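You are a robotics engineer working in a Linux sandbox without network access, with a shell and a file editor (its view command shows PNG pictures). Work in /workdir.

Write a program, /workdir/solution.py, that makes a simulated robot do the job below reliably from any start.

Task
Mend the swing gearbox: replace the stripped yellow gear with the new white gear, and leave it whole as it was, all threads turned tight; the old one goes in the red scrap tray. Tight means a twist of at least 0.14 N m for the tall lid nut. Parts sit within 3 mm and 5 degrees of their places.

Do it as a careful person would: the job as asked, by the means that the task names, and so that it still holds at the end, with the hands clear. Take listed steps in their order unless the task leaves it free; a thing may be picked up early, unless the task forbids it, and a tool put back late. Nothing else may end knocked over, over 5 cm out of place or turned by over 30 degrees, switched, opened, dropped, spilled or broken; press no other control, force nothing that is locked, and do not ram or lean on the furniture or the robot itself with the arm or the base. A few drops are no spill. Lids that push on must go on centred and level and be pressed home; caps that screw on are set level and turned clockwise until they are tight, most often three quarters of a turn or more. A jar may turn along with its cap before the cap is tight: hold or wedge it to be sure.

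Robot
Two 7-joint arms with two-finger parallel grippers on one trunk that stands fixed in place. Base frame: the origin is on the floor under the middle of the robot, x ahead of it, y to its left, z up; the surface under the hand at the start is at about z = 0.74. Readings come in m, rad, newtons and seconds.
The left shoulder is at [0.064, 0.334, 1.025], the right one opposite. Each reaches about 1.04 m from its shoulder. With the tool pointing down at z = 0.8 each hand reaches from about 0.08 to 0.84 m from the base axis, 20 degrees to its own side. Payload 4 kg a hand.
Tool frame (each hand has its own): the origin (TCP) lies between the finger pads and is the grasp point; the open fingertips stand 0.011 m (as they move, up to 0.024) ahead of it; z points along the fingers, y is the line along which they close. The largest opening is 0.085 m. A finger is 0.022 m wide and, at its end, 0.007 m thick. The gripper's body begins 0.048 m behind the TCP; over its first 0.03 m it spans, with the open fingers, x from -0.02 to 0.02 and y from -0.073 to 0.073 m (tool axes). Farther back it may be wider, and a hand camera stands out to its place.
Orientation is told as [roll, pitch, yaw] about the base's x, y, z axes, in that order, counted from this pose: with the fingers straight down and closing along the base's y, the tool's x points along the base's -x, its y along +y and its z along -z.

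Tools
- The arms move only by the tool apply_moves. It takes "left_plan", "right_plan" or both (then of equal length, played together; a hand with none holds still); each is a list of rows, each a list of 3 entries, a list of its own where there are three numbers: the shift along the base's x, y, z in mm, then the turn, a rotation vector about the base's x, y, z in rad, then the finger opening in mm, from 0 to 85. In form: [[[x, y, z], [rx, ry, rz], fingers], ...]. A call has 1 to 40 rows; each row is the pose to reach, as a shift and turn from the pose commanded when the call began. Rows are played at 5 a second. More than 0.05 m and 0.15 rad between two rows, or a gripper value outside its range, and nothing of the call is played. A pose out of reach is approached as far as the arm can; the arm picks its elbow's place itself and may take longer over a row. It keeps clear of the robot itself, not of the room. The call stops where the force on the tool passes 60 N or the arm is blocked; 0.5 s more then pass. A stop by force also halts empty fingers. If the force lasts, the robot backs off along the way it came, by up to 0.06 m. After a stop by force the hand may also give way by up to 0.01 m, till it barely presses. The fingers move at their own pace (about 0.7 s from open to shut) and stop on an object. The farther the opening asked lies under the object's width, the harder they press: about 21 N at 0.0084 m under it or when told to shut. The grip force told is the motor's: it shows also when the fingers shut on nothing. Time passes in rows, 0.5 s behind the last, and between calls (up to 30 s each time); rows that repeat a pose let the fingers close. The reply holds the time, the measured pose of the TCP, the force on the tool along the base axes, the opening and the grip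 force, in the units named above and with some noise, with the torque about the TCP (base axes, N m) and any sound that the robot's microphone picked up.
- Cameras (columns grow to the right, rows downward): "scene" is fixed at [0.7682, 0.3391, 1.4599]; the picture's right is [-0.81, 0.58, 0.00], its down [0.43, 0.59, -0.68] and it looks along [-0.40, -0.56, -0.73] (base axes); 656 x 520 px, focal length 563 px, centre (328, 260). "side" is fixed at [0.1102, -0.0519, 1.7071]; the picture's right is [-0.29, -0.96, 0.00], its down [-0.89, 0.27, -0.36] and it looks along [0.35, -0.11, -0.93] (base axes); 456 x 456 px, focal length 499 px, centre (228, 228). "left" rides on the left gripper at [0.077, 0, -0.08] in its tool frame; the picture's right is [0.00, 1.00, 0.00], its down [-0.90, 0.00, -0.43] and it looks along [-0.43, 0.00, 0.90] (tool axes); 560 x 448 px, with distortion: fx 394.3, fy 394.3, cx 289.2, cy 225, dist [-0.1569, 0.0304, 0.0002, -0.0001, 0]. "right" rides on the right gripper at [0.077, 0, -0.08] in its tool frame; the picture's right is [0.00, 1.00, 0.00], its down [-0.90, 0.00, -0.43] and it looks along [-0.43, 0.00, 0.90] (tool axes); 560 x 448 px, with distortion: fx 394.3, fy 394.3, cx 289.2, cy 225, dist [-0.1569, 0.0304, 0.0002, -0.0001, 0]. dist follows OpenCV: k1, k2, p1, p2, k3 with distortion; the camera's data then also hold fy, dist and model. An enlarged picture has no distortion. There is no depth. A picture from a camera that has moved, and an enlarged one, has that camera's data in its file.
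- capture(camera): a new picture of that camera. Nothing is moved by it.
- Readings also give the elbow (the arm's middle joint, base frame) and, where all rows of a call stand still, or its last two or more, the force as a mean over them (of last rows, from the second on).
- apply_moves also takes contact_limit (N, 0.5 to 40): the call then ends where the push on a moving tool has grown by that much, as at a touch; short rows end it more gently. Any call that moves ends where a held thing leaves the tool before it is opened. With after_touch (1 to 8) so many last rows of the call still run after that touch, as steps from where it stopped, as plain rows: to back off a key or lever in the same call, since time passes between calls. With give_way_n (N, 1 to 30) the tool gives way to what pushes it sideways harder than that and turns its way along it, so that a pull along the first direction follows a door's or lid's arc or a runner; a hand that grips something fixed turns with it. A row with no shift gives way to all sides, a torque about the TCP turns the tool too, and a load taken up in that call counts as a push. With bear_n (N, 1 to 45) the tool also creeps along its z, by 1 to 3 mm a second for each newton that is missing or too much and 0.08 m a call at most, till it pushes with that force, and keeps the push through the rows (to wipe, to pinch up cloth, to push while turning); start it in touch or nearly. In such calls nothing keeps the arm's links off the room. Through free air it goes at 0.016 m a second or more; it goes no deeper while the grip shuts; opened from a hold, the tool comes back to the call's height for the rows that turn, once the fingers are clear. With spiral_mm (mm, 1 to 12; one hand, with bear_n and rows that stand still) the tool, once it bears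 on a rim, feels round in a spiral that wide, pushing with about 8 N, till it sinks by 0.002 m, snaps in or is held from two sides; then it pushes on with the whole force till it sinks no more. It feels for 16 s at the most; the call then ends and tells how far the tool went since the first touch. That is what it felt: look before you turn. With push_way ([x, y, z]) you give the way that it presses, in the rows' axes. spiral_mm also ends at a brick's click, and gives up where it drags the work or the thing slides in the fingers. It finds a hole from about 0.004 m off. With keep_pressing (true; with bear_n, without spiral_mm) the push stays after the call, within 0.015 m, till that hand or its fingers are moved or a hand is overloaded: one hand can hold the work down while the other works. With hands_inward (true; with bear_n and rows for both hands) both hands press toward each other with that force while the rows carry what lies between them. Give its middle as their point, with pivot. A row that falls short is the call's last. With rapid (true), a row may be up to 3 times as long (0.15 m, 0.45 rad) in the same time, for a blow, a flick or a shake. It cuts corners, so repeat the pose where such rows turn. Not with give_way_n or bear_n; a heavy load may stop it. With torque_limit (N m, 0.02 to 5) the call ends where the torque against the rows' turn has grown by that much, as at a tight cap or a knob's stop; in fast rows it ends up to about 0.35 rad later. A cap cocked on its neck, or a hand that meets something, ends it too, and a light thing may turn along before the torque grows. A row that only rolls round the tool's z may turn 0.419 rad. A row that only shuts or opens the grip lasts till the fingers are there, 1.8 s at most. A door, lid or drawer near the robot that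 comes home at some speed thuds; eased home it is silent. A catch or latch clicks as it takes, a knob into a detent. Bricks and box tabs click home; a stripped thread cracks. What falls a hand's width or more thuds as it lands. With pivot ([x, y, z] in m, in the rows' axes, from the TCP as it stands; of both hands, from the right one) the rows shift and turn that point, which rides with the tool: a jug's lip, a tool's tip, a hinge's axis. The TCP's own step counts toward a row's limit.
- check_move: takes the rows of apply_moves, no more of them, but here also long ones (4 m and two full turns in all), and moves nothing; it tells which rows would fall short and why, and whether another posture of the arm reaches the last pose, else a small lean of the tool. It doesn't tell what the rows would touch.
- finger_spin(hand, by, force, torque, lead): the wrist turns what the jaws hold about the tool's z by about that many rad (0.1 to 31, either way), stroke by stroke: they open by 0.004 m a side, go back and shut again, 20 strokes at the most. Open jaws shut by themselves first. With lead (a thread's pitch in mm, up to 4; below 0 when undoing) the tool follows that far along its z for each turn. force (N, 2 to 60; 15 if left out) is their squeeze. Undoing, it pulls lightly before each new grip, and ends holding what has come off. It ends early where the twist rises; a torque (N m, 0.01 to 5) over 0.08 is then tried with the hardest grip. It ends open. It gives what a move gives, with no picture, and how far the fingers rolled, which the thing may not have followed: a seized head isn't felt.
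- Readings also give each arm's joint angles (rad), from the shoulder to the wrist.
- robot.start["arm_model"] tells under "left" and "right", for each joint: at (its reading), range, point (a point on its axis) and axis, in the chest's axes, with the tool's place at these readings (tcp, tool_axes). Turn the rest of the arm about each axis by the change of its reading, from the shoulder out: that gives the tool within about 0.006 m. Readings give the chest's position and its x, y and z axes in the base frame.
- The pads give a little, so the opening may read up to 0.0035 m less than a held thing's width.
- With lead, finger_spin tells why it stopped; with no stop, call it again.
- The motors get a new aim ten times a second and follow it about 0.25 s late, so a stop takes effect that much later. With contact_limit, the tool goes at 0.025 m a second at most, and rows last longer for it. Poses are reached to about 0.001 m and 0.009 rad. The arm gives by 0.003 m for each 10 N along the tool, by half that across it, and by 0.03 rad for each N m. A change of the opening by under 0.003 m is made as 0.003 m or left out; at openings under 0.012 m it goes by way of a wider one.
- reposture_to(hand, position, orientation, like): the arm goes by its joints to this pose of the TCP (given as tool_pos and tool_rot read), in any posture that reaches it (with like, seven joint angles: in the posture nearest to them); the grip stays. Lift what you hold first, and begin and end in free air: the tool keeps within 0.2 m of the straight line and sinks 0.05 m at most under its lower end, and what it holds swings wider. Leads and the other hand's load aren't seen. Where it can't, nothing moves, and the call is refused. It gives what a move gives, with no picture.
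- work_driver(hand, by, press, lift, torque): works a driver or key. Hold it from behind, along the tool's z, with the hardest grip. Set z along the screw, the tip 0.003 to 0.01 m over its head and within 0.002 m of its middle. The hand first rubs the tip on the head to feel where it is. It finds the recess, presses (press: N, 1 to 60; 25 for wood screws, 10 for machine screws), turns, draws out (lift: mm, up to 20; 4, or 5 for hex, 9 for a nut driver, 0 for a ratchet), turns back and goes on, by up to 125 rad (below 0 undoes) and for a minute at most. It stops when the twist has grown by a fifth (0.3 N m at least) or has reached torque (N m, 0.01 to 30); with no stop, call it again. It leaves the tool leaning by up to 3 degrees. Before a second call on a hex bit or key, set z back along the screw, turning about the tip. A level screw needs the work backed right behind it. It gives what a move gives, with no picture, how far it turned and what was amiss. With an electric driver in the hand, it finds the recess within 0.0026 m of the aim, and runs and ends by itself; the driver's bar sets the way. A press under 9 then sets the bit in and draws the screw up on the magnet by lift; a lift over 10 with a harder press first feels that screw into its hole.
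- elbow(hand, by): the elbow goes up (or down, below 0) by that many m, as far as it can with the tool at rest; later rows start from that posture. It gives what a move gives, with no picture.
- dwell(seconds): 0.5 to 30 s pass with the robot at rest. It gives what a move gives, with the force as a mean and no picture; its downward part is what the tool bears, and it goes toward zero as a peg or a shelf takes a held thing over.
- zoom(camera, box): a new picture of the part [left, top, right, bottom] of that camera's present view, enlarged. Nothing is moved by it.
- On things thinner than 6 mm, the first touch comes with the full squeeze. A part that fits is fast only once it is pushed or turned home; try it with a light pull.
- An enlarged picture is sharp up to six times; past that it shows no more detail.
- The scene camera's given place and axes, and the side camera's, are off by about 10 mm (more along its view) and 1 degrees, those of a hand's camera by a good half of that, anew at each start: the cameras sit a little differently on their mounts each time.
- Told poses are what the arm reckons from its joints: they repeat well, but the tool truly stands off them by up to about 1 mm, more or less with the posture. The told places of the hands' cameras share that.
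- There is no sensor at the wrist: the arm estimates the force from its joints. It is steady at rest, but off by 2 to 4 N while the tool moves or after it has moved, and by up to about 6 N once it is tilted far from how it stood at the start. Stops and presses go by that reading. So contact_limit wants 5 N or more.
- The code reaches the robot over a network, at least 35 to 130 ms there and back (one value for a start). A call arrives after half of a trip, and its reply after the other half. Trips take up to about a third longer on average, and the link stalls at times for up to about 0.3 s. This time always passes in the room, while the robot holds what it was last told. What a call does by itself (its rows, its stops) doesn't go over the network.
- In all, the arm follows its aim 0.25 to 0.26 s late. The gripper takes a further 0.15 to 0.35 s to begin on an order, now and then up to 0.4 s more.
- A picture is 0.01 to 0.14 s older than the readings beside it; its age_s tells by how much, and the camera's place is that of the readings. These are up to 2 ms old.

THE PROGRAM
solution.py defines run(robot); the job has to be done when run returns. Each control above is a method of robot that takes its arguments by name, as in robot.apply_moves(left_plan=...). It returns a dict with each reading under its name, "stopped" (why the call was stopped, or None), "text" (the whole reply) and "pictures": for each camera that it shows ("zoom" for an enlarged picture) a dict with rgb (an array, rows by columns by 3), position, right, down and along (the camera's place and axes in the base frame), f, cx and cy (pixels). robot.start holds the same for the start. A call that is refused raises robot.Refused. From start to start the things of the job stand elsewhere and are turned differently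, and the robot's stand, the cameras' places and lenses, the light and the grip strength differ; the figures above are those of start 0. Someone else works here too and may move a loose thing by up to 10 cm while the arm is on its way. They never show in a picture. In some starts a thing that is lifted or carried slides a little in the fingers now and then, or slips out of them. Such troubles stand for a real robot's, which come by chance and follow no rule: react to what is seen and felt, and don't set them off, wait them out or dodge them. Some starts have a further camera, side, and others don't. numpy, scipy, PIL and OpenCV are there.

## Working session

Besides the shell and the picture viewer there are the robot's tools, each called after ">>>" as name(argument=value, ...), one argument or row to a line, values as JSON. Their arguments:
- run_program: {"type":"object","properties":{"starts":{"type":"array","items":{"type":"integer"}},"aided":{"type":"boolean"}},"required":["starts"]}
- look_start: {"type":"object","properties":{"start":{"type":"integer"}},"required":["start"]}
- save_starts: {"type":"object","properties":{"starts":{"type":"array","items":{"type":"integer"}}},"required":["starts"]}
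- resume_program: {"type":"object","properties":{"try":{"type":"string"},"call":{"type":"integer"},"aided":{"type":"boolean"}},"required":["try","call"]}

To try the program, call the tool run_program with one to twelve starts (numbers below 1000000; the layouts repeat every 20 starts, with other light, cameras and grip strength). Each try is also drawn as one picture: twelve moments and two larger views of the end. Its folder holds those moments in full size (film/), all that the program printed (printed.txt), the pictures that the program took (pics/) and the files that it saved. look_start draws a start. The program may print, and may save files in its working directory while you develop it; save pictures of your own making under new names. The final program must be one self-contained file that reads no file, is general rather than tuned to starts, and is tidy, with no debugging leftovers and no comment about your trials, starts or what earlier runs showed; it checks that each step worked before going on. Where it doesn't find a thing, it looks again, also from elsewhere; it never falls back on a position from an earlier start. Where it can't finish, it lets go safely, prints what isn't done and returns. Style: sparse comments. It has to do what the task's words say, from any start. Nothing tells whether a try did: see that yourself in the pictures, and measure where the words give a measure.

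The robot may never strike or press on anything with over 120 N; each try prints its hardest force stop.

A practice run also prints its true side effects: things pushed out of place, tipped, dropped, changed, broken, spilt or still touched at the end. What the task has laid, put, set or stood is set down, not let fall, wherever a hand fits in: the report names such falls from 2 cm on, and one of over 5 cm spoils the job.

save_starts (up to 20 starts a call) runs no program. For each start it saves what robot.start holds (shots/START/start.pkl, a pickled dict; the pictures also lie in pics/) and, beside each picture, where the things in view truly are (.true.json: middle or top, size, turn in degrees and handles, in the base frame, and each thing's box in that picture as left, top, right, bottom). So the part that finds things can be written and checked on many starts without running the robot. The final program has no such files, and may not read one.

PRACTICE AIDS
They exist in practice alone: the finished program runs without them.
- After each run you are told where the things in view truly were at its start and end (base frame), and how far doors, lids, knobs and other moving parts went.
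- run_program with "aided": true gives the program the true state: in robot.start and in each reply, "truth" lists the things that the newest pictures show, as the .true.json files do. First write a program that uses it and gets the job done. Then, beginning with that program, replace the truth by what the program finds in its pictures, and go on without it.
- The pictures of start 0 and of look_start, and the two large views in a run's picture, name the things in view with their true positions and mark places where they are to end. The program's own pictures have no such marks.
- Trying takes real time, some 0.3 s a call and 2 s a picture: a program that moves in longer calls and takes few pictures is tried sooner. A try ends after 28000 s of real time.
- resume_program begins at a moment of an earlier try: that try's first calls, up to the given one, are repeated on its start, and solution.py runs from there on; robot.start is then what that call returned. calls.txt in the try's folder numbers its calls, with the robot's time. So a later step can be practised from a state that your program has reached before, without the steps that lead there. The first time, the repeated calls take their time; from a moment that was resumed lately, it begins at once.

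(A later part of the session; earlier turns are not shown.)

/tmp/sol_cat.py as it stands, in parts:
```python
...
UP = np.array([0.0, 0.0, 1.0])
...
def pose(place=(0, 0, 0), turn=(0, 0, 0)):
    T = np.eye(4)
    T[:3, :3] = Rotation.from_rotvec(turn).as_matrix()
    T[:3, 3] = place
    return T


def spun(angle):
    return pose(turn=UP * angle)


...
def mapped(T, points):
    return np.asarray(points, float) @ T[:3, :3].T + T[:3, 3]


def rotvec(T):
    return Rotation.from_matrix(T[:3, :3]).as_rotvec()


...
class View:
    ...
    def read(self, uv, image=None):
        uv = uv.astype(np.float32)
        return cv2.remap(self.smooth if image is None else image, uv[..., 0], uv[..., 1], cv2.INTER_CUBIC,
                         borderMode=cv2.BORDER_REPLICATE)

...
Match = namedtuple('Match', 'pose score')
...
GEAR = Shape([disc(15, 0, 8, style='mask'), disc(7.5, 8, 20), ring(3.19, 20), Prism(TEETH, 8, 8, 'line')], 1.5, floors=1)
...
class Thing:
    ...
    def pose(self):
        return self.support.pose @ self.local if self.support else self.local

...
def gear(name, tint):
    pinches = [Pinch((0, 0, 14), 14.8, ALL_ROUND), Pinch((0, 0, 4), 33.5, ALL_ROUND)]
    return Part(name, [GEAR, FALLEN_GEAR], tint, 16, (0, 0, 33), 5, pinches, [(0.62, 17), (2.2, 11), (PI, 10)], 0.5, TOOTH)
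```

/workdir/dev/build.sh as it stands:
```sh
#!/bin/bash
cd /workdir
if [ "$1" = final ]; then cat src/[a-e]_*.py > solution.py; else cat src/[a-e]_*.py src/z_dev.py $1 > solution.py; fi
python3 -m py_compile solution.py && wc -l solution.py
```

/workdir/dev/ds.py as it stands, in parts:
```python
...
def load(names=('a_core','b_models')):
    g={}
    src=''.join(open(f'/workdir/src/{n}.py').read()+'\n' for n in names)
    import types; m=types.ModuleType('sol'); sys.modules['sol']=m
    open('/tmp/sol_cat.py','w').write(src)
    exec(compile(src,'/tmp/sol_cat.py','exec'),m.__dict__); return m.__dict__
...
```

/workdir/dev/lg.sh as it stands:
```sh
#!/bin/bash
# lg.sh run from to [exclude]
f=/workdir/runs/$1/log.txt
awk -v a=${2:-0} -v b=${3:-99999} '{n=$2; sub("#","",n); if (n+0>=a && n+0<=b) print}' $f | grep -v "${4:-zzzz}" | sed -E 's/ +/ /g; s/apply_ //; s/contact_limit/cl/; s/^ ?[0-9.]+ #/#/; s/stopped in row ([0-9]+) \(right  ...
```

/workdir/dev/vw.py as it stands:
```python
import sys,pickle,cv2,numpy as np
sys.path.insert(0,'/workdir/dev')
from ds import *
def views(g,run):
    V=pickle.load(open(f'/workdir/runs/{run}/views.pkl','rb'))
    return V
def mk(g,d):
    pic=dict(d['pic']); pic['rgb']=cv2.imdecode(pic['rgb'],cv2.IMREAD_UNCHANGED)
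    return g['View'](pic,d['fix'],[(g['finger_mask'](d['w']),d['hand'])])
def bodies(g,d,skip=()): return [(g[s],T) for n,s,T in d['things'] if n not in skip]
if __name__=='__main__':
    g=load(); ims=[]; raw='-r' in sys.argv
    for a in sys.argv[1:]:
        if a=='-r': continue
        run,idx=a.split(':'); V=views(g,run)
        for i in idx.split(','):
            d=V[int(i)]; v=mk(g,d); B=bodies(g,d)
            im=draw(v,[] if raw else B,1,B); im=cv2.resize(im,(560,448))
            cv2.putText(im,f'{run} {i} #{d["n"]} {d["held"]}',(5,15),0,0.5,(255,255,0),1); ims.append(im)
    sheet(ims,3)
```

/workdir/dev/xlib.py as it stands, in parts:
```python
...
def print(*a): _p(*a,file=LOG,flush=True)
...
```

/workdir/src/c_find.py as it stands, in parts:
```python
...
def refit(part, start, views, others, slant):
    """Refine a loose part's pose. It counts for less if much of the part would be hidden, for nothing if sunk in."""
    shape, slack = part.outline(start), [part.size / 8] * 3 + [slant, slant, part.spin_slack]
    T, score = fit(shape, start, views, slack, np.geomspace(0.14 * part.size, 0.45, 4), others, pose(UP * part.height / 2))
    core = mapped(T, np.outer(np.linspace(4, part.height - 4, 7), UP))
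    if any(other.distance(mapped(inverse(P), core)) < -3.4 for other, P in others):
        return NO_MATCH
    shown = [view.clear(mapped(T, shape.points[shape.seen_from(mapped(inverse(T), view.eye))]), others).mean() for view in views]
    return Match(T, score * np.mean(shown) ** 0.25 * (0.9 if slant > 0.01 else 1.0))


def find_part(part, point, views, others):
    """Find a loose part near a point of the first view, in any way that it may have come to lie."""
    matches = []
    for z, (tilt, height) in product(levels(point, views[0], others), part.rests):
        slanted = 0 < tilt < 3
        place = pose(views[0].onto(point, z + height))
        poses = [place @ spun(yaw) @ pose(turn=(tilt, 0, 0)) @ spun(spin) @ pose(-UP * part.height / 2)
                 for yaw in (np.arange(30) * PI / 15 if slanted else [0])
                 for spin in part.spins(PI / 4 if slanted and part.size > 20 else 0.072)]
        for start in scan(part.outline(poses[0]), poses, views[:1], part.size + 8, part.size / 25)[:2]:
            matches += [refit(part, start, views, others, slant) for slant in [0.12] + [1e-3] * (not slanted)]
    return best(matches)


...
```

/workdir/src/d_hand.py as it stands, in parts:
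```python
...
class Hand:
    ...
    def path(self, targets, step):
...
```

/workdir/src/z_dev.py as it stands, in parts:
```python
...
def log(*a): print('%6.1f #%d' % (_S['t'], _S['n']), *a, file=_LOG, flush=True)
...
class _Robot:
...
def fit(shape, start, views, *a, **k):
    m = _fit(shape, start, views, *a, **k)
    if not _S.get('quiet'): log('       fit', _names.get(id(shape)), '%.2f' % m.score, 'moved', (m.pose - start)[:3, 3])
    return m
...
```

```bash
cd /workdir; W=200 dev/lg.sh 033_start42 26 72 "fit BOARD\|fit PEGS\|apply" | grep -v "TRUE [^n]"; W=200 dev/lg.sh 033_start48 55 84 "fit BOARD\|fit PEGS\|apply" | grep -v "TRUE [^n]"
```

```text
#26 look 11 pose-aim [-0.69 -0.06 0.06] [-1. 3. -1.]
#26 -> find_support board None [444.18 65.43 739.89] r[0.0, -0.0, 0.161]
#26 seek new gear
#28 look 12 pose-aim [0.62 0.06 0.32] [2. 2. 2.]
#29 find_part 0.69 [353.31 12.89 747.77] r[0.633, -0.115, -1.221] 1.7s
#31 look 14 pose-aim [-0.08 -0.01 -0.27] [-1. -2. -1.]
#34 look 16 pose-aim [0.5 0.02 0.64] [-2. -1. -1.]
#37 look 18 pose-aim [0.24 -0.24 -0.07] [-0. 2. -3.]
#38 find_part 0.43 [353.62 12.29 750.4 ] r[0.64, -0.119, -1.221] 3.4s
#38 fit GEAR 0.46 moved [0.31 -0.59 2.6 ]
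#38 -> find_loose new gear 0.43 [353.62 12.29 750.4 ] r[0.64, -0.119, -1.221]
#38 -> seek new gear None [353.62 12.29 750.4 ] r[0.64, -0.119, -1.221]
#39 take new gear
#40 CHECK right hand would fall short: row 18, 19, 20 (row 18: the arm would meet the robot's body; short by 0.023 m and 0.0 rad; another posture of the arm reaches the last pose)
#41 CHECK right hand would fall short: row 20, 21, 22 (row 20: the arm would meet the robot's body; short by 0.035 m and 0.0 rad; another posture of the arm reaches the last pose)
#42 CHECK right hand would fall short: row 16, 17, 18 (row 16: the arm would meet the robot's body; short by 0.012 m and 0.0 rad; another posture of the arm reaches the last pose)
#43 CHECK right hand would fall short: row 14, 15, 16 (row 14: the arm would meet the robot's body; short by 0.012 m and 0.0 rad; another posture of the arm reaches the last pose)
#44 CHECK right hand would fall short: row 13, 14, 15 (row 13: the arm would meet the robot's body; short by 0.011 m and 0.0 rad; another posture of the arm reaches the last pose)
#45 CHECK right hand would fall short: row 11, 12 (row 11: the arm would meet the robot's body; short by 0.022 m and 0.0 rad; another posture of the arm reaches the last pose)
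#46 -> choose_grasp new gear hand [333.9 8.98 776.65] r[-0.217, 0.614, 2.968] w15 o29 proper True clr 1.5
#48 TRUE new white gear (0.282, -0.008, 0.75) 44.0 0
#49 look 20 pose-aim [-0.36 -0.35 0.6 ] [-5. 0. -4.]
#50 -> track room True [390.17 -150.23 740.22] r[0.0, 0.0, 0.0]
#50 fit GEAR 0.05 moved [0.06 0.04 0.02]
#50 fit GEAR 0.04 moved [0.04 0.08 0.02]
#50 fit GEAR 0.05 moved [0.02 0.19 0.02]
#50 fit GEAR 0.05 moved [0.01 0.25 0.02]
#50 fit GEAR 0.04 moved [0.04 0.17 -0.03]
#50 fit GEAR 0.04 moved [0.03 0.2 0. ]
#50 fit GEAR 0.05 moved [0.08 0.14 -0.07]
#50 fit GEAR 0.05 moved [0.04 -0.08 -0.02]
#50 -> sight new gear False local [-36.55 162.52 10.18] r[0.64, -0.119, -1.221]
#50 seek new gear
#52 repost 0 [399.9 -129.9 1030.3] [0.003, -0.001, 1.567] F [-1.7 -0.6 -0.6] Tz 0.03 w40.6 g0 sw50
#54 look 22 pose-aim [0.23 -0.41 -0.65] [-2. -2. 5.]
#55 find_part 0.86 [281.6 -6.74 739.69] r[0.0, -0.0, 0.004] 0.9s
#57 look 24 pose-aim [-0.63 -0.42 -0.31] [-4. -5. 1.]
#60 look 26 pose-aim [0.29 0.63 0.85] [-2. -4. 3.]
#63 look 28 pose-aim [0.48 -0.51 -0.77] [0. 1. -1.]
#64 find_part 0.59 [281.77 -7.67 740.64] r[0.0, -0.0, 0.003] 1.9s
#64 fit GEAR 0.60 moved [0.11 -0.8 0.84]
#64 -> find_loose new gear 0.59 [281.77 -7.67 740.64] r[0.0, -0.0, 0.003]
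#64 -> seek new gear None [281.77 -7.67 740.64] r[0.0, -0.0, 0.003]
#65 -> choose_grasp new gear hand [281.77 -7.68 773.64] r[-0.0, -0.0, 1.573] w15 o29 proper True clr 1.5
#68 look 30 pose-aim [0.34 0.34 0.21] [2. 0. 1.]
#69 -> track room True [390.17 -150.23 740.22] r[0.0, 0.0, 0.0]
#69 fit GEAR 0.77 moved [0.04 -0.06 -0.14]
#69 fit GEAR 0.77 moved [0.05 -0.09 -0.12]
#69 fit GEAR 0.59 moved [0.06 -0.22 -0.03]
#69 fit GEAR 0.77 moved [0.04 -0.1 -0.11]
#69 fit GEAR 0.53 moved [0.06 -0.2 -0.07]
#69 fit GEAR 0.76 moved [0.05 -0.09 -0.11]
#69 fit GEAR 0.60 moved [0.04 -0.2 -0.06]
#69 fit GEAR 0.60 moved [0.04 -0.2 -0.06]
#69 -> sight new gear True local [-108.35 142.47 0.31] r[0.001, 0.0, 0.003]
#69 grip new gear
#72 TRUE new white gear (0.281, -0.008, 0.75) 44.0 0
#55 -> lay_down new gear None [273.8 -151.4 741.14] r[0.001, -0.001, 0.194]
#55 seek new gear
#57 look 22 pose-aim [0.24 -0.25 -0.38] [1. -2. -3.]
#58 find_part 0.60 [274.5 -151.53 754.03] r[3.014, -0.887, 0.482] 0.9s
#61 look 24 pose-aim [-0.27 -0.03 0.43] [-2. -2. -1.]
#65 look 26 pose-aim [-0. 0.07 0.13] [-1. 2. 0.]
#68 look 28 pose-aim [-0.49 -0.38 0.1 ] [1. -1. 0.]
#69 find_part 0.26 [273.98 -150.8 740.42] r[0.0, 0.0, 0.193] 1.7s
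#69 fit FALLEN_GEAR 0.31 moved [-0.29 0.89 -1.8 ]
#69 -> find_loose new gear 0.28 [274.2 -150.63 752.24] r[2.901, -1.131, 0.654]
#71 look 30 pose-aim [0.25 -0.29 0.35] [1. 2. 2.]
#72 find_part 0.40 [432.62 -278.06 757.53] r[2.207, -0.323, -2.886] 1.8s
#73 find_part 0.00 [494.92 -171.88 747. ] r[0.0, 0.0, 0.216] 1.6s
#74 find_part 0.73 [275.96 -152.28 739.8 ] r[-0.001, 0.0, 0.196] 1.0s
#76 look 34 pose-aim [-0.06 0.44 -0.41] [4. -4. -2.]
#79 look 36 pose-aim [0.3 0.11 -0.32] [-0. -1. 5.]
#82 look 38 pose-aim [-0.62 -0.23 0.13] [1. 1. -4.]
#83 find_part 0.46 [273.85 -151.01 740.57] r[0.0, 0.0, 0.196] 2.0s
#83 fit GEAR 0.12 moved [0.1 0.26 -0.02]
#83 -> find_loose new gear 0.46 [273.85 -151.01 740.57] r[0.0, 0.0, 0.196]
#83 -> seek new gear None [273.85 -151.01 740.57] r[0.0, 0.0, 0.196]
#83 take knob
#84 -> choose_grasp knob hand [389.32 -150.79 873.59] r[0.002, -0.002, -3.134] w20 o34 proper True clr 8.4
```

```bash
cd /workdir; python3 dev/vw.py 033_start48:23,25,27,29,35,37
```

```text
(no output)
```

View /tmp/m.png

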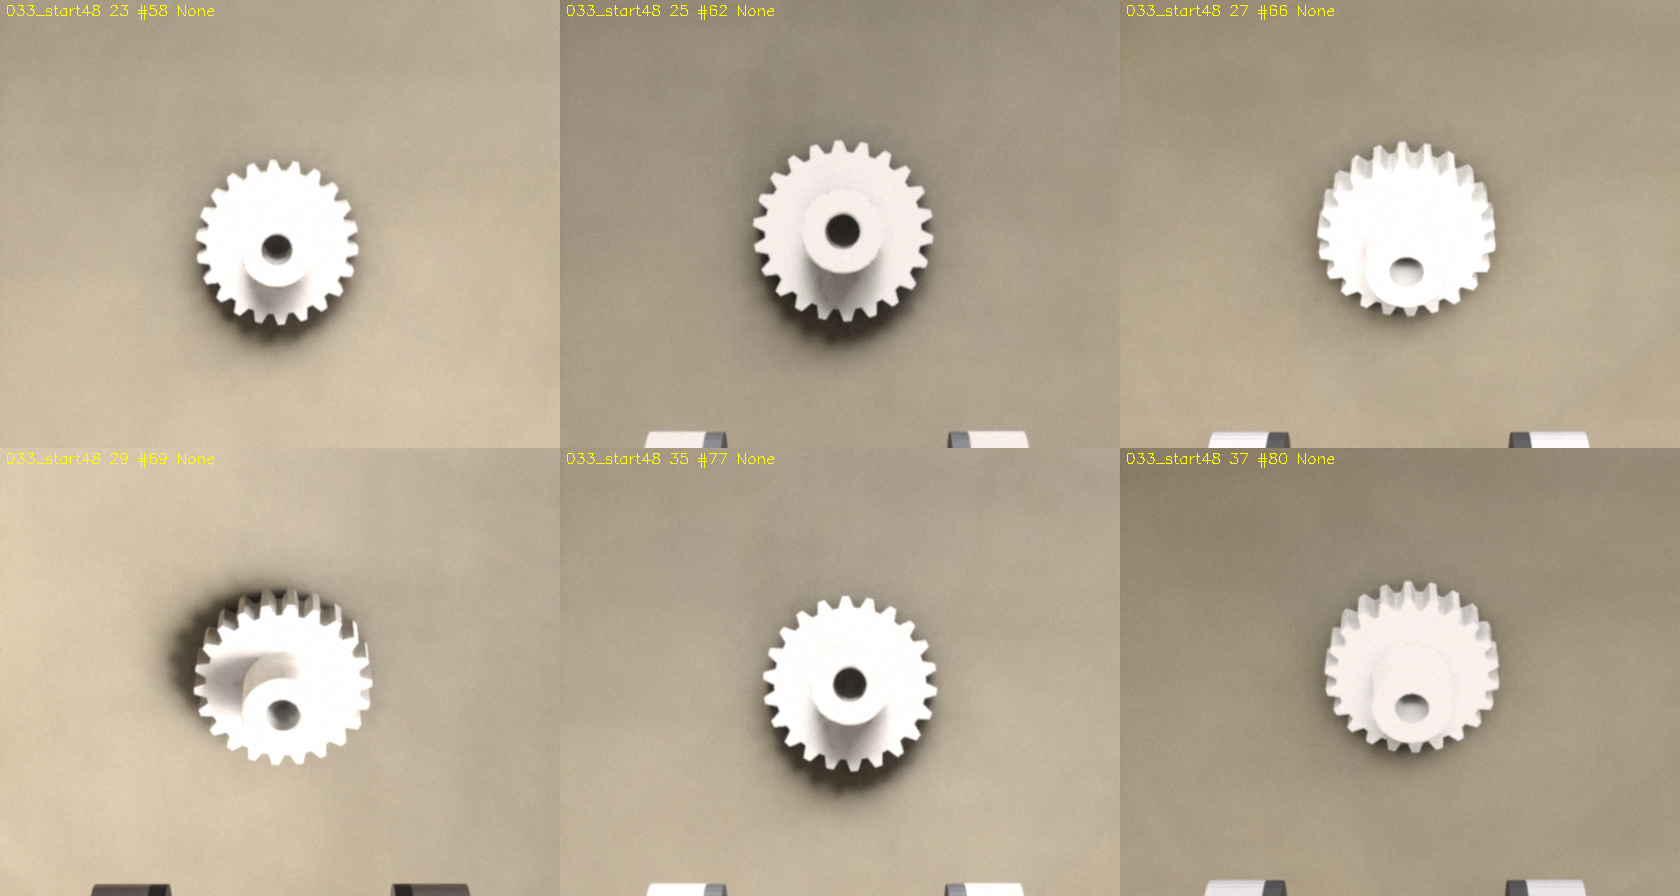

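```bash
cd /workdir; cat > /tmp/t.py <<'E'
import sys; sys.path.insert(0,'/workdir/dev')
from vw import *
g=load(('a_core','b_models','c_find')); globals().update({k:v for k,v in g.items() if not k.startswith('__') and k!='views'})
V=views(g,'033_start48'); p=gear('n',white)
for idx in (25,27,29),(35,37,39):
    vs=[mk(g,V[i]) for i in idx]; oth=bodies(g,V[idx[0]])
    T0=pose((273.9,-151,740.4))@spun(0.195)
    m=refit(p,T0,vs,oth,1e-3); print(m.score,m.pose[:3,3])
    for v in vs:
        r=fit(GEAR,m.pose,[v],[.5,.5,.5,1e-3,1e-3,1e-3],(0.8,0.45),oth); r0=fit(GEAR,m.pose,[v],[1e-3]*6,(0.45,),oth)
        r1=fit(GEAR,m.pose,[v],[1,1,1,1e-3,1e-3,1e-2],(1.5,0.8,0.45),oth)
        print('  %.2f %.2f %.2f'%(r0.score,r.score,r1.score),(r.pose-m.pose)[:3,3].round(2),(r1.pose-m.pose)[:3,3].round(2))
print(V[25]['fix'][:3,3], rotvec(V[25]['fix']))
E
python3 /tmp/t.py; grep "calibrate" runs/033*/log.txt | cut -c1-150; grep "TRUE new" runs/033_start48/log.txt | sed -n 5,14p
```

```text
0.2494523972272873 [ 273.813 -151.054  740.543]
  0.22 0.90 0.90 [ 0.38  0.41 -0.5 ] [ 0.38  0.42 -0.63]
  0.34 0.61 0.61 [-0.25  0.1   0.02] [-0.26  0.06  0.07]
  0.24 0.65 0.65 [ 0.03 -0.42 -0.13] [ 0.02 -0.43 -0.16]
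0.4727853834629059 [ 273.869 -151.087  740.651]
  0.16 0.85 0.87 [ 0.44  0.65 -0.61] [ 0.45  0.67 -0.92]
  0.64 0.72 0.74 [-0.06  0.36 -0.45] [-0.07  0.68 -0.97]
  0.58 0.69 0.69 [-0.14 -0.12 -0.44] [-0.23 -0.12 -0.64]
[ 0.97  -3.452 -0.745] [-0.002  0.    -0.004]
runs/033_start42/log.txt:  36.2 #20    calibrate 0.76 [ 390.17 -150.23  740.22] r[-0.001, 0.0, -0.009] 2.2s
runs/033_start43/log.txt:  32.3 #20    calibrate 0.69 [ 390.53 -149.27  740.88] r[0.002, -0.002, 0.009] 2.2s
runs/033_start44/log.txt:  33.5 #20    calibrate 0.82 [ 389.89 -150.13  739.58] r[0.0, 0.001, 0.001] 2.4s
runs/033_start45/log.txt:  36.0 #20    calibrate 0.83 [ 390.08 -250.22  740.23] r[0.0, 0.0, -0.002] 2.3s
runs/033_start48/log.txt:  39.0 #20    calibrate 0.76 [ 389.   -151.08  739.59] r[-0.002, 0.002, 0.007] 2.4s
runs/033_start50/log.txt:  38.5 #20    calibrate 0.83 [ 389.96 -200.11  740.29] r[0.001, 0.001, 0.003] 2.3s
runs/033_start57/log.txt:  34.9 #20    calibrate 0.80 [ 390.06 -149.96  739.33] r[0.001, 0.001, 0.0] 2.4s
runs/033_start58/log.txt:  32.4 #20    calibrate 0.86 [ 389.36 -150.75  739.69] r[-0.002, 0.003, -0.002] 2.3s
  88.3 #50         TRUE new white gear (0.274, -0.15, 0.884) -44.0 0
  93.6 #51         TRUE new white gear (0.275, -0.15, 0.773) -44.0 0
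  95.0 #52         TRUE new white gear (0.275, -0.15, 0.76) -44.0 0
  97.1 #53         TRUE new white gear (0.275, -0.15, 0.75) -44.0 0
 528.2 #255         TRUE new white gear (0.275, -0.15, 0.764) -44.0 0
 530.2 #257         TRUE new white gear (0.389, -0.15, 0.885) -41.0 1
 531.6 #258         TRUE new white gear (0.389, -0.15, 0.874) -41.0 0
 533.4 #261         TRUE new white gear (0.39, -0.15, 0.868) -41.0 1
 541.5 #262         TRUE new white gear (0.39, -0.15, 0.802) -41.0 1
 542.8 #263         TRUE new white gear (0.39, -0.15, 0.802) -41.0 0
```

```bash
cd /workdir; cp /tmp/found_lid.pkl /tmp/found_nut.pkl /tmp/found_spring.pkl dev/ 2>/dev/null; (OMP_NUM_THREADS=1 python3 dev/t17.py spring,lid,knob > /tmp/a0.txt 2>&1 & OMP_NUM_THREADS=1 python3 dev/t17.py nut,old,new > /tmp/b0.txt 2>&1; wait)
python3 - <<'E'
def sub(f,a,b):
    s=open(f).read(); assert s.count(a)==1,(f,a,s.count(a)); open(f,'w').write(s.replace(a,b))
f='src/c_find.py'
sub(f,"""    T, score = fit(shape, start, views, slack, np.geomspace(0.14 * part.size, 0.45, 4), others, pose(UP * part.height / 2))
""","""    T, _ = fit(shape, start, views, slack, np.geomspace(0.14 * part.size, 0.7, 3), others, pose(UP * part.height / 2))
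""")
sub(f,"""    return Match(T, score * np.mean(shown) ** 0.25 * (0.9 if slant > 0.01 else 1.0))
""","""    scores = [fit(shape, T, [view], [0.3] * 3 + [1e-3] * 3, (0.7, 0.45), others).score for view in views]
    return Match(T, np.average(scores, weights=np.add(shown, 1e-6)) * np.mean(shown) ** 0.25 * (0.9 if slant > 0.01 else 1.0))
""")
sub(f,"""            matches += [refit(part, start, views, others, slant) for slant in [0.12] + [1e-3] * (not slanted)]
""","""            for slant in [0.12] + [1e-3] * (not slanted):
                match = refit(part, start, views, others, slant)
                if match.score and mapped(match.pose, part.corners)[:, 2].min() > z - 4:
                    matches.append(match)
""")
E
(OMP_NUM_THREADS=1 python3 dev/t17.py spring,lid,knob > /tmp/a1.txt 2>&1 & OMP_NUM_THREADS=1 python3 dev/t17.py nut,old,new > /tmp/b1.txt 2>&1; wait)
paste -d'\n' <(cat /tmp/a0.txt /tmp/b0.txt) <(cat /tmp/a1.txt /tmp/b1.txt) | awk 'NR%2{a=$0;next}{print a" ==> "substr($0,index($0,":")+1)}' | sed -E 's/ +/ /g; s/\[ /[/g; s/-0\. /0 /g; s/\. / /g; s/\.\]/]/g; s/ [0-9]+s//g; s/one //g; s/two //g' | cut -c1-170
```

```text
11 spring t180: 0.47 t0 [2 1 0] | 0.52 t0 [1.1 1.2 0.4] ==> 0.49 t0 [2 1 0] | 0.54 t0 [1.1 1 0.7]
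11 lid t43: 0.35 t42 [-3 9 -11] | 0.33 t43 [0.1 6.2 -4.3] ==> 0.23 t0 [-5 19 -14] | 0.18 t5 [0.6 21.9 -21 ]
11 knob t180: 0.55 t1 [1 1 -6] | 0.47 t180 [0.7 0.9 1.5] ==> 0.55 t180 [1 1 2] | 0.50 t180 [0.7 0.9 1.4]
12 spring t0: 0.52 t0 [1 1 0] | 0.44 t5 [0.5 1.3 0 ] ==> 0.56 t5 [1 1 -0] | 0.48 t5 [0.5 1.3 0 ]
12 lid t0: 0.83 t0 [1 8 1] | 0.77 t0 [1.6 7.6 1.1] ==> 0.86 t0 [1 8 1] | 0.83 t0 [1.6 7.6 1 ]
12 knob t90: 0.45 t93 [1 0 2] | 0.35 t84 [0.6 0.4 0.2] ==> 0.44 t90 [3 13 2] | 0.46 t90 [3.2 13.3 1.4]
13 lid t3: 0.66 t3 [1 7 -1] | 0.69 t3 [1.4 6.1 0 ] ==> 0.67 t3 [1 7 -2] | 0.70 t3 [1.4 6.1 0 ]
13 knob t90: 0.50 t88 [2 11 5] | 0.45 t90 [2.2 12.7 0.5] ==> 0.49 t88 [2 12 4] | 0.48 t90 [2.2 12.7 0.5]
13 spring t0: 0.78 t0 [0 0 -0] | 0.78 t0 [-0.3 0 -0.6] ==> 0.78 t0 [0 0 -0] | 0.80 t0 [-0.3 0 -0.6]
14 spring t90: 0.38 t87 [2 1 -0] | 0.44 t91 [2 1.3 0.2] ==> 0.42 t89 [2 3 -7] | 0.43 t92 [2 2.7 -6.8]
14 lid t0: 0.83 t0 [-1 7 -1] | 0.47 t0 [-1.3 7.1 -0.3] ==> 0.83 t0 [-1 7 -1] | 0.82 t0 [-1.4 7.1 -0.3]
14 knob t180: 0.57 t0 [1 -3 -5] | 0.37 t177 [0.9 0.2 0.8] ==> 0.50 t177 [1 -1 3] | 0.44 t178 [1 -0.1 1.4]
15 spring t0: 0.74 t0 [0 0 0] | 0.59 t0 [0 0.2 0.4] ==> 0.73 t4 [0 1 0] | 0.67 t4 [-0.1 0.6 -0.8]
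15 lid t0: 0.85 t0 [-3 7 1] | 0.78 t0 [-2.4 7.7 0.8] ==> 0.85 t0 [-3 8 0] | 0.78 t0 [-2.4 7.7 0.7]
15 knob t0: 0.66 t0 [0 1 -2] | 0.60 t0 [-0.3 0.1 0.6] ==> 0.67 t0 [0 1 -2] | 0.69 t0 [-0.3 0.1 0.7]
16 lid t0: 0.82 t0 [1 7 -1] | 0.70 t0 [0.9 6.7 0.5] ==> 0.81 t0 [1 7 -1] | 0.75 t0 [0.9 6.7 0.5]
16 knob t0: 0.53 t0 [0 2 -7] | 0.59 t0 [0.1 -0.5 0.6] ==> 0.53 t0 [0 0 -2] | 0.50 t0 [0 -0.5 0.6]
16 spring t0: 0.46 t4 [-1 -1 1] | 0.45 t0 [-0.8 -0.6 -0.2] ==> 0.46 t0 [-1 -1 0] | 0.50 t0 [-0.8 -0.6 -0.2]
2 lid t9: 0.80 t10 [0 8 1] | 0.71 t10 [-0.1 7.9 0.7] ==> 0.68 t9 [0 8 -0] | 0.72 t9 [-0.1 7.9 0.7]
2 knob t90: 0.45 t86 [-1 1 1] | 0.48 t87 [-0.4 0.1 1.1] ==> 0.45 t87 [-1 0 1] | 0.49 t87 [-0.4 0.1 1.1]
2 spring t0: 0.70 t0 [0 0 1] | 0.50 t0 [-0.4 0.6 -0.4] ==> 0.69 t0 [0 0 1] | 0.50 t0 [-0.3 0.6 -0.4]
3 lid t48: 0.51 t91 [3 -7 -20] | 0.39 t90 [3.1 -6.6 -17.1] ==> 0.25 t4 [35 15 -23] | 0.21 t46 [0 7.8 -5.9]
5 lid t38: 0.77 t38 [-3 6 -6] | 0.52 t39 [-3.1 6 -3.3] ==> 0.20 t44 [-8 12 -43] | 0.20 t2 [-10.7 7.4 -20.8]
5 knob t0: 0.56 t0 [-1 0 1] | 0.55 t1 [-0.5 0.4 0.7] ==> 0.56 t0 [-1 0 1] | 0.57 t1 [-0.5 0.4 0.7]
6 lid t168: 0.64 t169 [-7 4 -3] | 0.47 t168 [-6.2 2.9 -0.3] ==> 0.67 t169 [7 1 1] | 0.62 t168 [7.3 0.8 2.5]
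6 knob t180: 0.48 t177 [0 2 1] | 0.33 t180 [-0.6 2.4 1.3] ==> 0.47 t177 [0 2 1] | 0.38 t177 [-0.2 2.7 1.5]
6 spring t90: 0.43 t91 [1 1 1] | 0.40 t93 [0.5 1.6 0.2] ==> 0.44 t89 [1 1 1] | 0.39 t93 [0.5 1.6 0.2]
7 spring t90: 0.55 t87 [0 1 1] | 0.39 t82 [0.6 1 1.2] ==> 0.55 t94 [0 1 1] | 0.41 t92 [-3.4 0.9 1.2]
7 lid t0: 0.79 t0 [-1 8 1] | 0.72 t0 [-0.8 8.1 1 ] ==> 0.82 t0 [-1 8 1] | 0.71 t0 [-0.8 8.1 1 ]
7 knob t0: 0.68 t0 [0 1 0] | 0.52 t0 [-0.3 0.6 0.6] ==> 0.68 t0 [0 1 0] | 0.62 t0 [-0.3 0.7 0.6]
9 lid t180: 0.83 t179 [-8 0 -1] | 0.73 t180 [-7.3 -1.1 0.9] ==> 0.83 t179 [-8 0 -1] | 0.86 t180 [6.6 1.3 0.9]
9 knob t90: 0.52 t88 [0 1 0] | 0.40 t88 [0.5 0.8 0.5] ==> 0.51 t88 [0 1 -0] | 0.44 t89 [0.5 1 0 ]
9 spring t0: 0.50 t93 [0 1 1] | 0.46 t0 [-0.1 -0.2 0.5] ==> 0.48 t87 [0 1 1] | 0.50 t0 [-0.1 -0.1 0.4]
49 spring t90: 0.38 t95 [-3 -14 1] | 0.30 t89 [-2.5 -18.9 42.7] ==> 0.38 t95 [-3 -14 1] | 0.30 t89 [-2.3 -18.9 42.6]
50 spring t0: 0.47 t0 [-2 -1 0] | 0.40 t0 [-1.5 -0.9 -1.3] ==> 0.47 t0 [-2 -1 0] | 0.41 t0 [-1.5 -0.8 -2.3]
11 new t0: 0.89 t0 [0 2 -1] | 0.80 t0 [-0.4 1.6 0.2] ==> 0.89 t0 [0 2 -1] | 0.86 t0 [-0.4 1.6 0.2]
11 nut t0: 0.63 t0 [0 2 -0] | 0.69 t1 [0.1 2 0.4] ==> 0.56 t0 [0 3 -3] | 0.69 t0 [0.1 1.7 0.4]
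11 nut t81: 0.34 t180 [-9 -39 53] | 0.32 t180 [1.7 -22.9 11.9] ==> 0.34 t180 [-9 -39 53] | 0.25 t85 [-9.3 -17.9 40.8]
11 old t0: 0.77 t0 [0 2 -2] | 0.72 t0 [0.4 1.1 0 ] ==> 0.80 t0 [1 2 -2] | 0.76 t0 [0.3 1.1 -0.4]
12 new t0: 0.91 t0 [1 1 -0] | 0.58 t0 [0.7 0.6 -0.1] ==> 0.91 t0 [1 1 -0] | 0.87 t0 [0.7 0.6 -0.1]
12 nut t84: 0.67 t82 [2 0 5] | 0.57 t84 [1.8 0.4 1.2] ==> 0.69 t82 [2 0 5] | 0.59 t84 [1.8 0.3 1.4]
12 nut t81: 0.67 t82 [1 2 0] | 0.66 t80 [0.8 1.2 0.7] ==> 0.65 t82 [1 2 1] | 0.73 t81 [0.8 1.2 0.7]
12 old t126: 0.69 t126 [1 0 -2] | 0.60 t126 [1.3 -0.2 0.1] ==> 0.69 t126 [1 0 -2] | 0.71 t126 [1.3 -0.2 0 ]
13 new t0: 0.69 t0 [-1 0 1] | 0.65 t0 [-0.4 0.2 0.3] ==> 0.69 t0 [-1 0 0] | 0.67 t0 [-0.4 0.2 0.3]
13 nut t0: 0.46 t0 [0 0 2] | 0.65 t0 [-0.4 -0.3 0.9] ==> 0.48 t0 [0 -1 2] | 0.56 t0 [-0.4 -0.3 1 ]
13 nut t81: 0.55 t80 [0 -1 5] | 0.45 t81 [-0.5 0.1 0.4] ==> 0.56 t80 [0 0 4] | 0.48 t82 [-0.5 0.1 0.3]
13 old t0: 0.72 t0 [0 0 -1] | 0.71 t0 [-0.1 -0.1 0.3] ==> 0.73 t0 [0 0 -1] | 0.70 t0 [-0.1 -0.1 0.3]
14 new t0: 0.82 t0 [1 2 -3] | 0.65 t0 [0.5 0.2 0.1] ==> 0.82 t0 [1 1 -1] | 0.82 t0 [0.5 0.2 0.1]
14 nut t0: 0.65 t0 [1 0 1] | 0.66 t0 [1.1 0 -0.4] ==> 0.63 t0 [1 0 1] | 0.53 t0 [1.1 0 -0.4]
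14 nut t81: 0.25 t76 [-5 1 -0] | 0.31 t77 [1.7 3.1 -6.7] ==> 0.27 t76 [-5 2 -1] | 0.27 t77 [1.8 3.1 -6.8]
14 old t0: 0.69 t0 [1 0 -2] | 0.57 t0 [0.7 0 -1.3] ==> 0.69 t0 [1 0 -2] | 0.76 t0 [0.7 0.1 -1.3]
15 new t0: 0.70 t0 [0 1 -0] | 0.78 t0 [-0.4 0.8 0.2] ==> 0.70 t0 [0 1 -0] | 0.79 t0 [-0.4 0.8 0.1]
15 nut t0: 0.77 t0 [-1 1 1] | 0.56 t1 [-1.1 -0.1 1.7] ==> 0.76 t0 [-1 1 1] | 0.47 t1 [-1.1 -0.1 1.7]
15 nut t0: 0.47 t0 [0 2 -6] | 0.58 t0 [-0.4 0.2 0.6] ==> 0.46 t0 [0 0 1] | 0.47 t0 [-0.4 0.2 0.6]
15 old t0: 0.69 t0 [-1 1 -2] | 0.66 t0 [-1.1 0.8 0.4] ==> 0.68 t0 [-1 1 -2] | 0.69 t0 [-1.2 0.8 0.4]
16 new t0: 0.82 t0 [0 1 -0] | 0.76 t0 [-0.5 0.1 0.9] ==> 0.82 t0 [0 0 -0] | 0.80 t0 [-0.5 0.1 0.9]
16 nut t0: 0.62 t0 [0 0 0] | 0.66 t0 [-0.3 -0.1 0.7] ==> 0.60 t0 [0 -1 2] | 0.57 t0 [-0.3 -0.1 0.7]
16 nut t81: 0.71 t82 [0 -1 2] | 0.51 t82 [-0.3 -0.7 1.3] ==> 0.72 t82 [0 -1 2] | 0.64 t82 [-0.3 -0.6 1.2]
16 old t0: 0.70 t0 [0 0 -2] | 0.71 t0 [0 -0.4 0.5] ==> 0.70 t0 [0 0 -3] | 0.72 t0 [0 -0.4 0.5]
2 new t38: 0.82 t37 [0 2 -1] | 0.63 t37 [0.5 0.8 1.2] ==> 0.81 t37 [0 2 -1] | 0.77 t37 [0.5 0.8 1.2]
2 nut t9: 0.42 t0 [-9 4 -0] | 0.38 t0 [-10.2 0.9 0.1] ==> 0.45 t4 [-8 4 -1] | 0.32 t0 [-10.2 0.9 0.2]
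2 nut t0: 0.46 t0 [1 1 2] | 0.69 t0 [0.7 1 0.4] ==> 0.46 t0 [1 1 3] | 0.58 t0 [0.7 1 0.4]
2 old t0: 0.80 t0 [1 1 -1] | 0.73 t0 [0.5 0.7 0.3] ==> 0.80 t0 [1 1 -2] | 0.74 t0 [0.5 0.6 0.1]
3 new t41: 0.63 t41 [-2 1 -4] | 0.51 t41 [-1.5 0.2 -2.3] ==> 0.17 t127 [-2 7 -8] | 0.60 t40 [-1.4 0.2 -2.4]
3 nut t0: 0.48 t0 [-2 -1 1] | 0.63 t0 [-1.1 -0.3 -3.2] ==> 0.48 t0 [-2 -1 1] | 0.52 t0 [-1.1 -0.3 -3.1]
3 nut t13: 0.35 t11 [-2 4 -11] | 0.35 t11 [-1.6 2.1 -4.8] ==> 0.32 t11 [-2 4 -11] | 0.34 t11 [-1.6 2.1 -4.9]
5 new t0: 0.82 t0 [-1 0 0] | 0.68 t0 [-0.5 0.4 0.5] ==> 0.82 t0 [-1 0 0] | 0.88 t0 [-0.5 0.4 0.5]
5 nut t0: 0.54 t0 [-1 2 -5] | 0.69 t0 [-0.4 0.2 -0.4] ==> 0.57 t0 [-1 1 -3] | 0.53 t0 [-0.4 0.2 -0.3]
5 nut t81: 0.65 t81 [0 -1 4] | 0.52 t82 [0.1 0.1 0.3] ==> 0.67 t81 [0 -1 4] | 0.54 t83 [0.1 0 0.3]
5 old t0: 0.27 t35 [10 -16 3] | 0.13 t2 [6.8 -14.4 -2.6] ==> 0.28 t36 [10 -16 3] | 0.13 t2 [6.8 -14.5 -2.4]
6 new t0: 0.88 t0 [0 2 0] | 0.58 t0 [-0.8 1.2 0.7] ==> 0.88 t0 [0 2 0] | 0.63 t0 [-0.8 1.2 0.8]
6 nut t83: 0.52 t81 [0 1 -1] | 0.36 t82 [0.6 0.9 0.1] ==> 0.52 t81 [0 1 -1] | 0.37 t82 [0.6 0.9 0.1]
6 nut t14: 0.36 t7 [2 3 -1] | 0.41 t10 [0.6 2.3 -0.5] ==> 0.35 t7 [2 3 -1] | 0.35 t10 [0.5 2.3 -0.5]
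6 old t0: 0.74 t0 [1 1 -1] | 0.43 t0 [-0.2 1.1 -2.6] ==> 0.74 t0 [1 1 -2] | 0.43 t0 [-0.2 1.1 -2.6]
7 new t0: 0.63 t180 [-1 -1 -5] | 0.50 t0 [-0.7 0.4 0.5] ==> 0.55 t0 [-1 0 3] | 0.62 t0 [-0.7 0.4 0.5]
7 nut t0: 0.64 t0 [0 0 1] | 0.53 t0 [-0.6 0.5 0.6] ==> 0.68 t0 [0 0 1] | 0.52 t0 [-0.6 0.5 0.6]
7 nut t0: 0.44 t0 [-1 3 -4] | 0.60 t0 [-0.4 1 1.1] ==> 0.42 t0 [-1 2 -1] | 0.52 t0 [-0.4 1 1.1]
7 old t0: 0.76 t0 [-1 1 -2] | 0.66 t0 [-0.6 0.8 0.7] ==> 0.75 t0 [-1 1 -2] | 0.69 t0 [-0.6 0.8 0.7]
9 new t0: 0.87 t0 [0 1 -1] | 0.74 t0 [0.1 0.3 0.4] ==> 0.88 t0 [0 1 -1] | 0.81 t0 [0.1 0.3 0.4]
9 nut t0: 0.67 t0 [0 1 -1] | 0.68 t0 [0.3 0 1.4] ==> 0.62 t2 [0 -1 5] | 0.57 t1 [0.3 0.1 1.7]
9 nut t0: 0.57 t1 [0 0 3] | 0.61 t0 [0.6 -0.1 0.8] ==> 0.61 t0 [0 1 -1] | 0.50 t0 [0.5 -0.1 0.6]
9 old t0: 0.73 t0 [0 1 -2] | 0.71 t0 [0 0.2 -0.3] ==> 0.72 t0 [0 1 -3] | 0.75 t0 [0 0.2 -0.3]
55 nut t81: 0.70 t82 [-1 0 -1] | 0.50 t83 [-0.8 -0.5 -1.3] ==> 0.70 t82 [-1 0 -1] | 0.67 t84 [-0.9 -0.5 -1.5]
```

```bash
cd /workdir; python3 - <<'E'
def sub(f,a,b):
    s=open(f).read(); assert s.count(a)==1,(f,a,s.count(a)); open(f,'w').write(s.replace(a,b))
f='src/c_find.py'
sub(f,"if match.score and mapped(match.pose, part.corners)[:, 2].min() > z - 4:","if match.score and (slanted or mapped(match.pose, part.corners)[:, 2].min() > z - 4):")
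E
OMP_NUM_THREADS=1 python3 dev/t17.py lid,knob 11,3,5,12,13 | cut -c1-150; dev/build.sh; W=200 dev/lg.sh 033_start45 211 262 "fit \|look \|TRUE [^n]"
```

```text
11 lid t43: one 0.32 t42 [ -5.   9. -13.] | two 0.30 t43 [-0.2  6.3 -4.5] 12s
11 knob t180: one 0.50 t180 [1. 1. 1.] | two 0.49 t180 [0.7 0.9 1.4] 1s
12 lid t0: one 0.86 t0 [1. 8. 1.] | two 0.83 t0 [1.6 7.6 1. ] 13s
12 knob t90: one 0.44 t93 [1. 0. 1.] | two 0.46 t91 [0.7 0.4 1.1] 2s
13 lid t3: one 0.67 t3 [ 1.  7. -2.] | two 0.70 t3 [1.4 6.1 0. ] 7s
13 knob t90: one 0.50 t88 [ 2. 12.  4.] | two 0.48 t90 [ 2.2 12.7  0.5] 1s
3 lid t48: one 0.27 t180 [-13. -17. -28.] | two 0.23 t46 [ 0.1  7.9 -5.4] 19s
5 lid t38: one 0.53 t39 [-3.  7. -6.] | two 0.65 t38 [-3.2  5.9 -3.2] 19s
5 knob t0: one 0.55 t0 [-1.  0.  1.] | two 0.57 t1 [-0.5  0.5  0.7] 1s
1445 solution.py
#212 -> track tray True [309.59 -425.59 740.21] r[-0.0, 0.0, 0.348]
#212 -> sight old gear True local [18.03 0.84 4.08] r[0.001, 0.0, 1.138]
#212 -> put old gear True [326.26 -418.65 744.29] r[0.001, 0.0, 1.486]
#212 take new gear
#213 -> choose_grasp new gear hand [259.24 -257.94 774.93] r[0.0, 0.3, 1.25] w15 o29 proper False clr 1.0
#214 18 [262.3 -247.7 899.2] [-0.008, 0.3, 1.25] F [0.5 -0.9 0.7] Tz -0.01 w40.8 g0 sw-1
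#215 20 {'cl': 10} [263. -248.2 808.6] [-0.005, 0.3, 1.252] F [0. -1.4 0.6] Tz 0.25 w40.8 g0 sw5
#217 -> track room True [390.08 -250.22 740.23] r[0.0, 0.0, 0.0]
#217 -> sight new gear True local [-130.89 -8.67 0.06] r[0.001, -0.0, 0.202]
#217 grip new gear
#218 2 [263. -248.2 808.6] [-0.005, 0.3, 1.252] F [0.1 -1.5 0.6] Tz 0.25 w28.8 g0 sw5
#219 9 {'cl': 7} [259.1 -258. 774.4] [0.0, 0.298, 1.248] F [0.7 -1.8 -0.6] Tz 0.05 w28.8 g0 sw21
#220 TRUE new white gear (0.259, -0.259, 0.75) -43.0 1
#220 2 [259.4 -257.6 774.6] [0.0, 0.298, 1.248] F [0.4 -2. -0.2] Tz -0.03 w14.0 g28 sw20
#221 TRUE new white gear (0.259, -0.259, 0.764) -43.0 1
#221 4 {'cl': 14} [259.3 -257.6 788.6] [0.0, 0.298, 1.248] F [0.3 -1.5 0.7] Tz -0.21 w14.0 g28 sw17
#221 -> grip new gear True [259.09 -258.89 754.29] r[0.001, -0.0, 0.202]
#221 -> take new gear None [259.09 -258.89 754.29] r[0.001, -0.0, 0.202]
#221 lay_down new gear
#223 TRUE new white gear (0.455, -0.391, 0.885) -28.0 1
#223 10 [455.1 -389.1 909.6] [-0.002, 0.3, 1.498] F [-0.9 -1.4 -0.2] Tz 0.05 w14.0 g28 sw39
#224 TRUE new white gear (0.454, -0.39, 0.775) -28.0 1
#224 23 {'cl': 10} [454.6 -388.6 799.3] [0.0, 0.302, 1.498] F [0. -2. 0.6] Tz 0.13 w14.0 g28 sw51
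#225 TRUE new white gear (0.455, -0.39, 0.762) -28.0 1
#225 4 {'cl': 7} [455.1 -388.4 786.3] [0.0, 0.302, 1.498] F [0.4 -0.9 0.2] Tz 0.22 w14.0 g28 sw53
#226 TRUE new white gear (0.455, -0.39, 0.75) -28.0 0
#226 8 {'cl': 6} [454.8 -388.7 774.6] [0.0, 0.3, 1.497] F [-0.1 -1.2 0.9] Tz 0.15 w14.0 g28 sw56 STOP8 TOUCH
#227 2 [454.9 -388.7 774.6] [0.0, 0.3, 1.497] F [-0.1 -1.2 0.7] Tz 0.16 w29.1 g0 sw56
#228 6 [456.6 -375.1 817.7] [-0.002, 0.3, 1.497] F [0.2 -0.6 0.3] Tz -0.09 w29.1 g0 sw50
#228 -> lay_down new gear None [454.91 -390.07 740.29] r[-0.001, 0.001, 0.451]
#228 seek new gear
#229 9 [454.5 -384.4 1056.6] [0.0, 0.351, 1.569] F [-0.6 -1. -0.4] Tz -0.05 w29.1 g0 sw32
#231 find_part 0.93 [454.54 -390.5 740.47] r[-0.0, -0.0, 0.178] 1.0s
#232 7 [454.8 -354.3 904.8] [0.003, 0.452, 1.571] F [0.5 -1.7 0.5] Tz 0.18 w29.1 g0 sw43
#235 6 [453.7 -401.7 909.1] [-0.004, 0.152, 1.571] F [-1.1 -1.9 -0.6] Tz 0.13 w29.1 g0 sw26
#238 15 [489.5 -390.2 905.1] [0.0, -0.002, -3.142] F [0.1 -0.5 0. ] Tz -0.07 w29.1 g0 sw41
#240 find_part 0.59 [454.58 -390.54 740.41] r[0.0, -0.0, 0.179] 2.1s
#240 -> find_loose new gear 0.59 [454.58 -390.54 740.41] r[0.0, -0.0, 0.179]
#240 -> seek new gear None [454.58 -390.54 740.41] r[0.0, -0.0, 0.179]
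#240 take new gear
#241 -> choose_grasp new gear hand [454.57 -390.55 773.41] r[-0.0, -0.0, 1.488] w15 o29 proper True clr 1.5
#242 13 [454.5 -390.7 897.7] [0.004, 0.0, 1.487] F [0.5 0.1 -0.8] Tz 0.02 w41.3 g0 sw18
#243 21 {'cl': 10} [454.7 -390.3 798.3] [0.004, 0.0, 1.487] F [-0.7 -2. -0.2] Tz 0.08 w41.3 g0 sw19
#245 -> track room True [390.08 -250.22 740.23] r[0.0, 0.0, 0.0]
#245 -> sight new gear True local [64.41 -140.34 0.19] r[0.001, -0.0, 0.177]
#245 grip new gear
#246 2 [454.8 -390.3 798.6] [0.004, 0.0, 1.487] F [-0.7 -2. -0.2] Tz 0.08 w29.1 g0 sw19
#247 7 {'cl': 7} [454.3 -390. 773.4] [0.004, 0.0, 1.487] F [0.3 -0.1 -0.7] Tz 0.1 w29.1 g0 sw19
#248 2 [454.9 -390.9 773.1] [0.004, 0.0, 1.487] F [0.7 -0.2 -0.4] Tz 0.04 w14.0 g27 sw19
#249 TRUE new white gear (0.454, -0.39, 0.764) -28.0 0
#249 4 {'cl': 14} [454.3 -390.6 787.4] [0.004, 0.0, 1.487] F [-0.4 -1.7 -0.3] Tz -0.24 w14.0 g28 sw20
#249 -> grip new gear True [453.89 -390.26 754.71] r[0.001, -0.0, 0.177]
#249 -> take new gear None [453.89 -390.26 754.71] r[0.001, -0.0, 0.177]
#249 put new gear
#251 TRUE new white gear (0.39, -0.251, 0.885) -24.0 0
#251 8 [390.4 -251.1 908.3] [0.003, 0.0, 1.55] F [0.5 -0.1 0.3] Tz -0.02 w14.0 g28 sw12
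#252 TRUE new white gear (0.39, -0.25, 0.875) -25.0 0
#252 3 {'cl': 10} [390.3 -250.6 897.8] [0.003, -0.002, 1.55] F [0.5 -0.1 0.5] Tz 0.17 w14.0 g28 sw12
#254 sight_held new gear was [0.31 0.31 -32.69] r[0.0, -0.004, -1.31]
#254 -> sight_held new gear None local [0.66 0.16 -32.94] r[0.008, -0.005, -1.308]
#254 -> track gearbox True [389.55 -250.78 740.26] r[0.0, 0.0, -0.001]
#254 lower new gear
#255 TRUE new white gear (0.389, -0.251, 0.869) -24.0 1
#255 3 [389.6 -251.2 891.7] [0.005, 0.01, 1.55] F [0.3 -0.2 -0.5] Tz 0.21 w14.0 g28 sw13
#256 TRUE new white gear (0.39, -0.25, 0.802) -24.0 0
#256 36 {'cl': 6} [389.6 -250.7 825.4] [0.001, 0.005, 1.552] F [-0.1 1.7 3.5] Tz 0.01 w14.0 g28 sw13
#256 -> lower new gear True [389.42 -250.2 792.46] r[0.003, -0.003, 0.244]
#257 2 [389.6 -250.6 825.4] [0.004, 0.009, 1.55] F [-0.8 -0.4 0. ] Tz 0.0 w20.0 g0 sw13
#258 9 [390.2 -251.7 889.1] [0.004, 0.009, 1.55] F [-0.1 -0.5 0.5] Tz -0.16 w20.0 g0 sw14
#260 -> track gearbox True [389.57 -250.87 740.24] r[0.0, 0.0, -0.0]
#260 -> sight new gear True local [-0.11 0.43 52.13] r[0.001, -0.0, 0.245]
#260 -> put new gear True [389.48 -250.46 792.37] r[0.001, 0.0, 0.244]
#260 take spring
#261 -> choose_grasp spring hand [293.34 -99.25 777.39] r[0.0, -0.0, 1.565] w14 o25 proper True clr 1.2
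#262 6 [292.5 -98.9 898.3] [-0.004, -0.002, 1.565] F [-0.3 -1.6 -0.4] Tz 0.14 w37.2 g0 sw5
```

```bash
cd /workdir; cat > dev/x_drop.py <<'E'

# ---- practice harness: let go of carried parts at random moments
_rng = np.random.default_rng(int(abs(np.sum(np.array([1.])))))
_D = dict(part=None, left=None, count={}, p=0.4)
_get = _Robot.__getattr__
def _getattr(s, name):
    call = _get(s, name)
    if name != 'apply_moves': return call
    def apply_moves(**kw):
        hand = _S['job'].hand; part = hand.held
        if 'rng' not in _D: _D['rng'] = np.random.default_rng(int(np.asarray(s.start['pictures']['scene']['rgb'], float).sum()) % 100003 + _SEED)
        rng = _D['rng']
        if part is not _D['part']:
            _D['part'] = part; _D['left'] = None
            if part and _D['count'].get(id(part), 0) < 1 and rng.random() < _D['p'] * _WEIGHT.get(part.name, 1):
                _D['left'] = int(rng.integers(1, 26)); _D['low'] = part.pose[2, 3] + 12
        if part and _D['left'] is not None and 'right_plan' in kw and 'bear_n' not in kw:
            rows = kw['right_plan']
            for k, row in enumerate(rows):
                if hand.aim[2, 3] + row[0][2] + part.local[2, 3] > _D['low'] or _D['low'] < 0:
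                    _D['low'] = -1; _D['left'] -= 1
                if _D['left'] == 0:
                    wide = min(85, hand.grasp.width + 5)
                    tail = (rows[k:] + rows[-1:] * 3)[:3]
                    plan = (rows[:k] + [[r[0], r[1], wide] for r in tail])[:38]
                    plan += [[plan[-1][0], plan[-1][1], wide], [plan[-1][0], plan[-1][1], max(0, hand.grasp.width - 9)]]
                    log('HARNESS left the tool', part.name, hand.aim[:3, 3] + row[0])
                    _D['left'] = None; _D['count'][id(part)] = 1
                    rep = dict(call(**dict(kw, right_plan=plan))); rep['stopped'] = 'the held thing left the tool'
                    return rep
        return call(**kw)
    return apply_moves
_Robot.__getattr__ = _getattr
_SEED = 0
_WEIGHT = {'lid nut': 0.6}
E
dev/build.sh dev/x_drop.py; python3 -c "
import pickle; s=pickle.load(open('shots/1/start.pkl','rb')); print(s['pictures'].keys())"
```

```text
1480 solution.py
dict_keys(['scene', 'right', 'left', 'side'])
```

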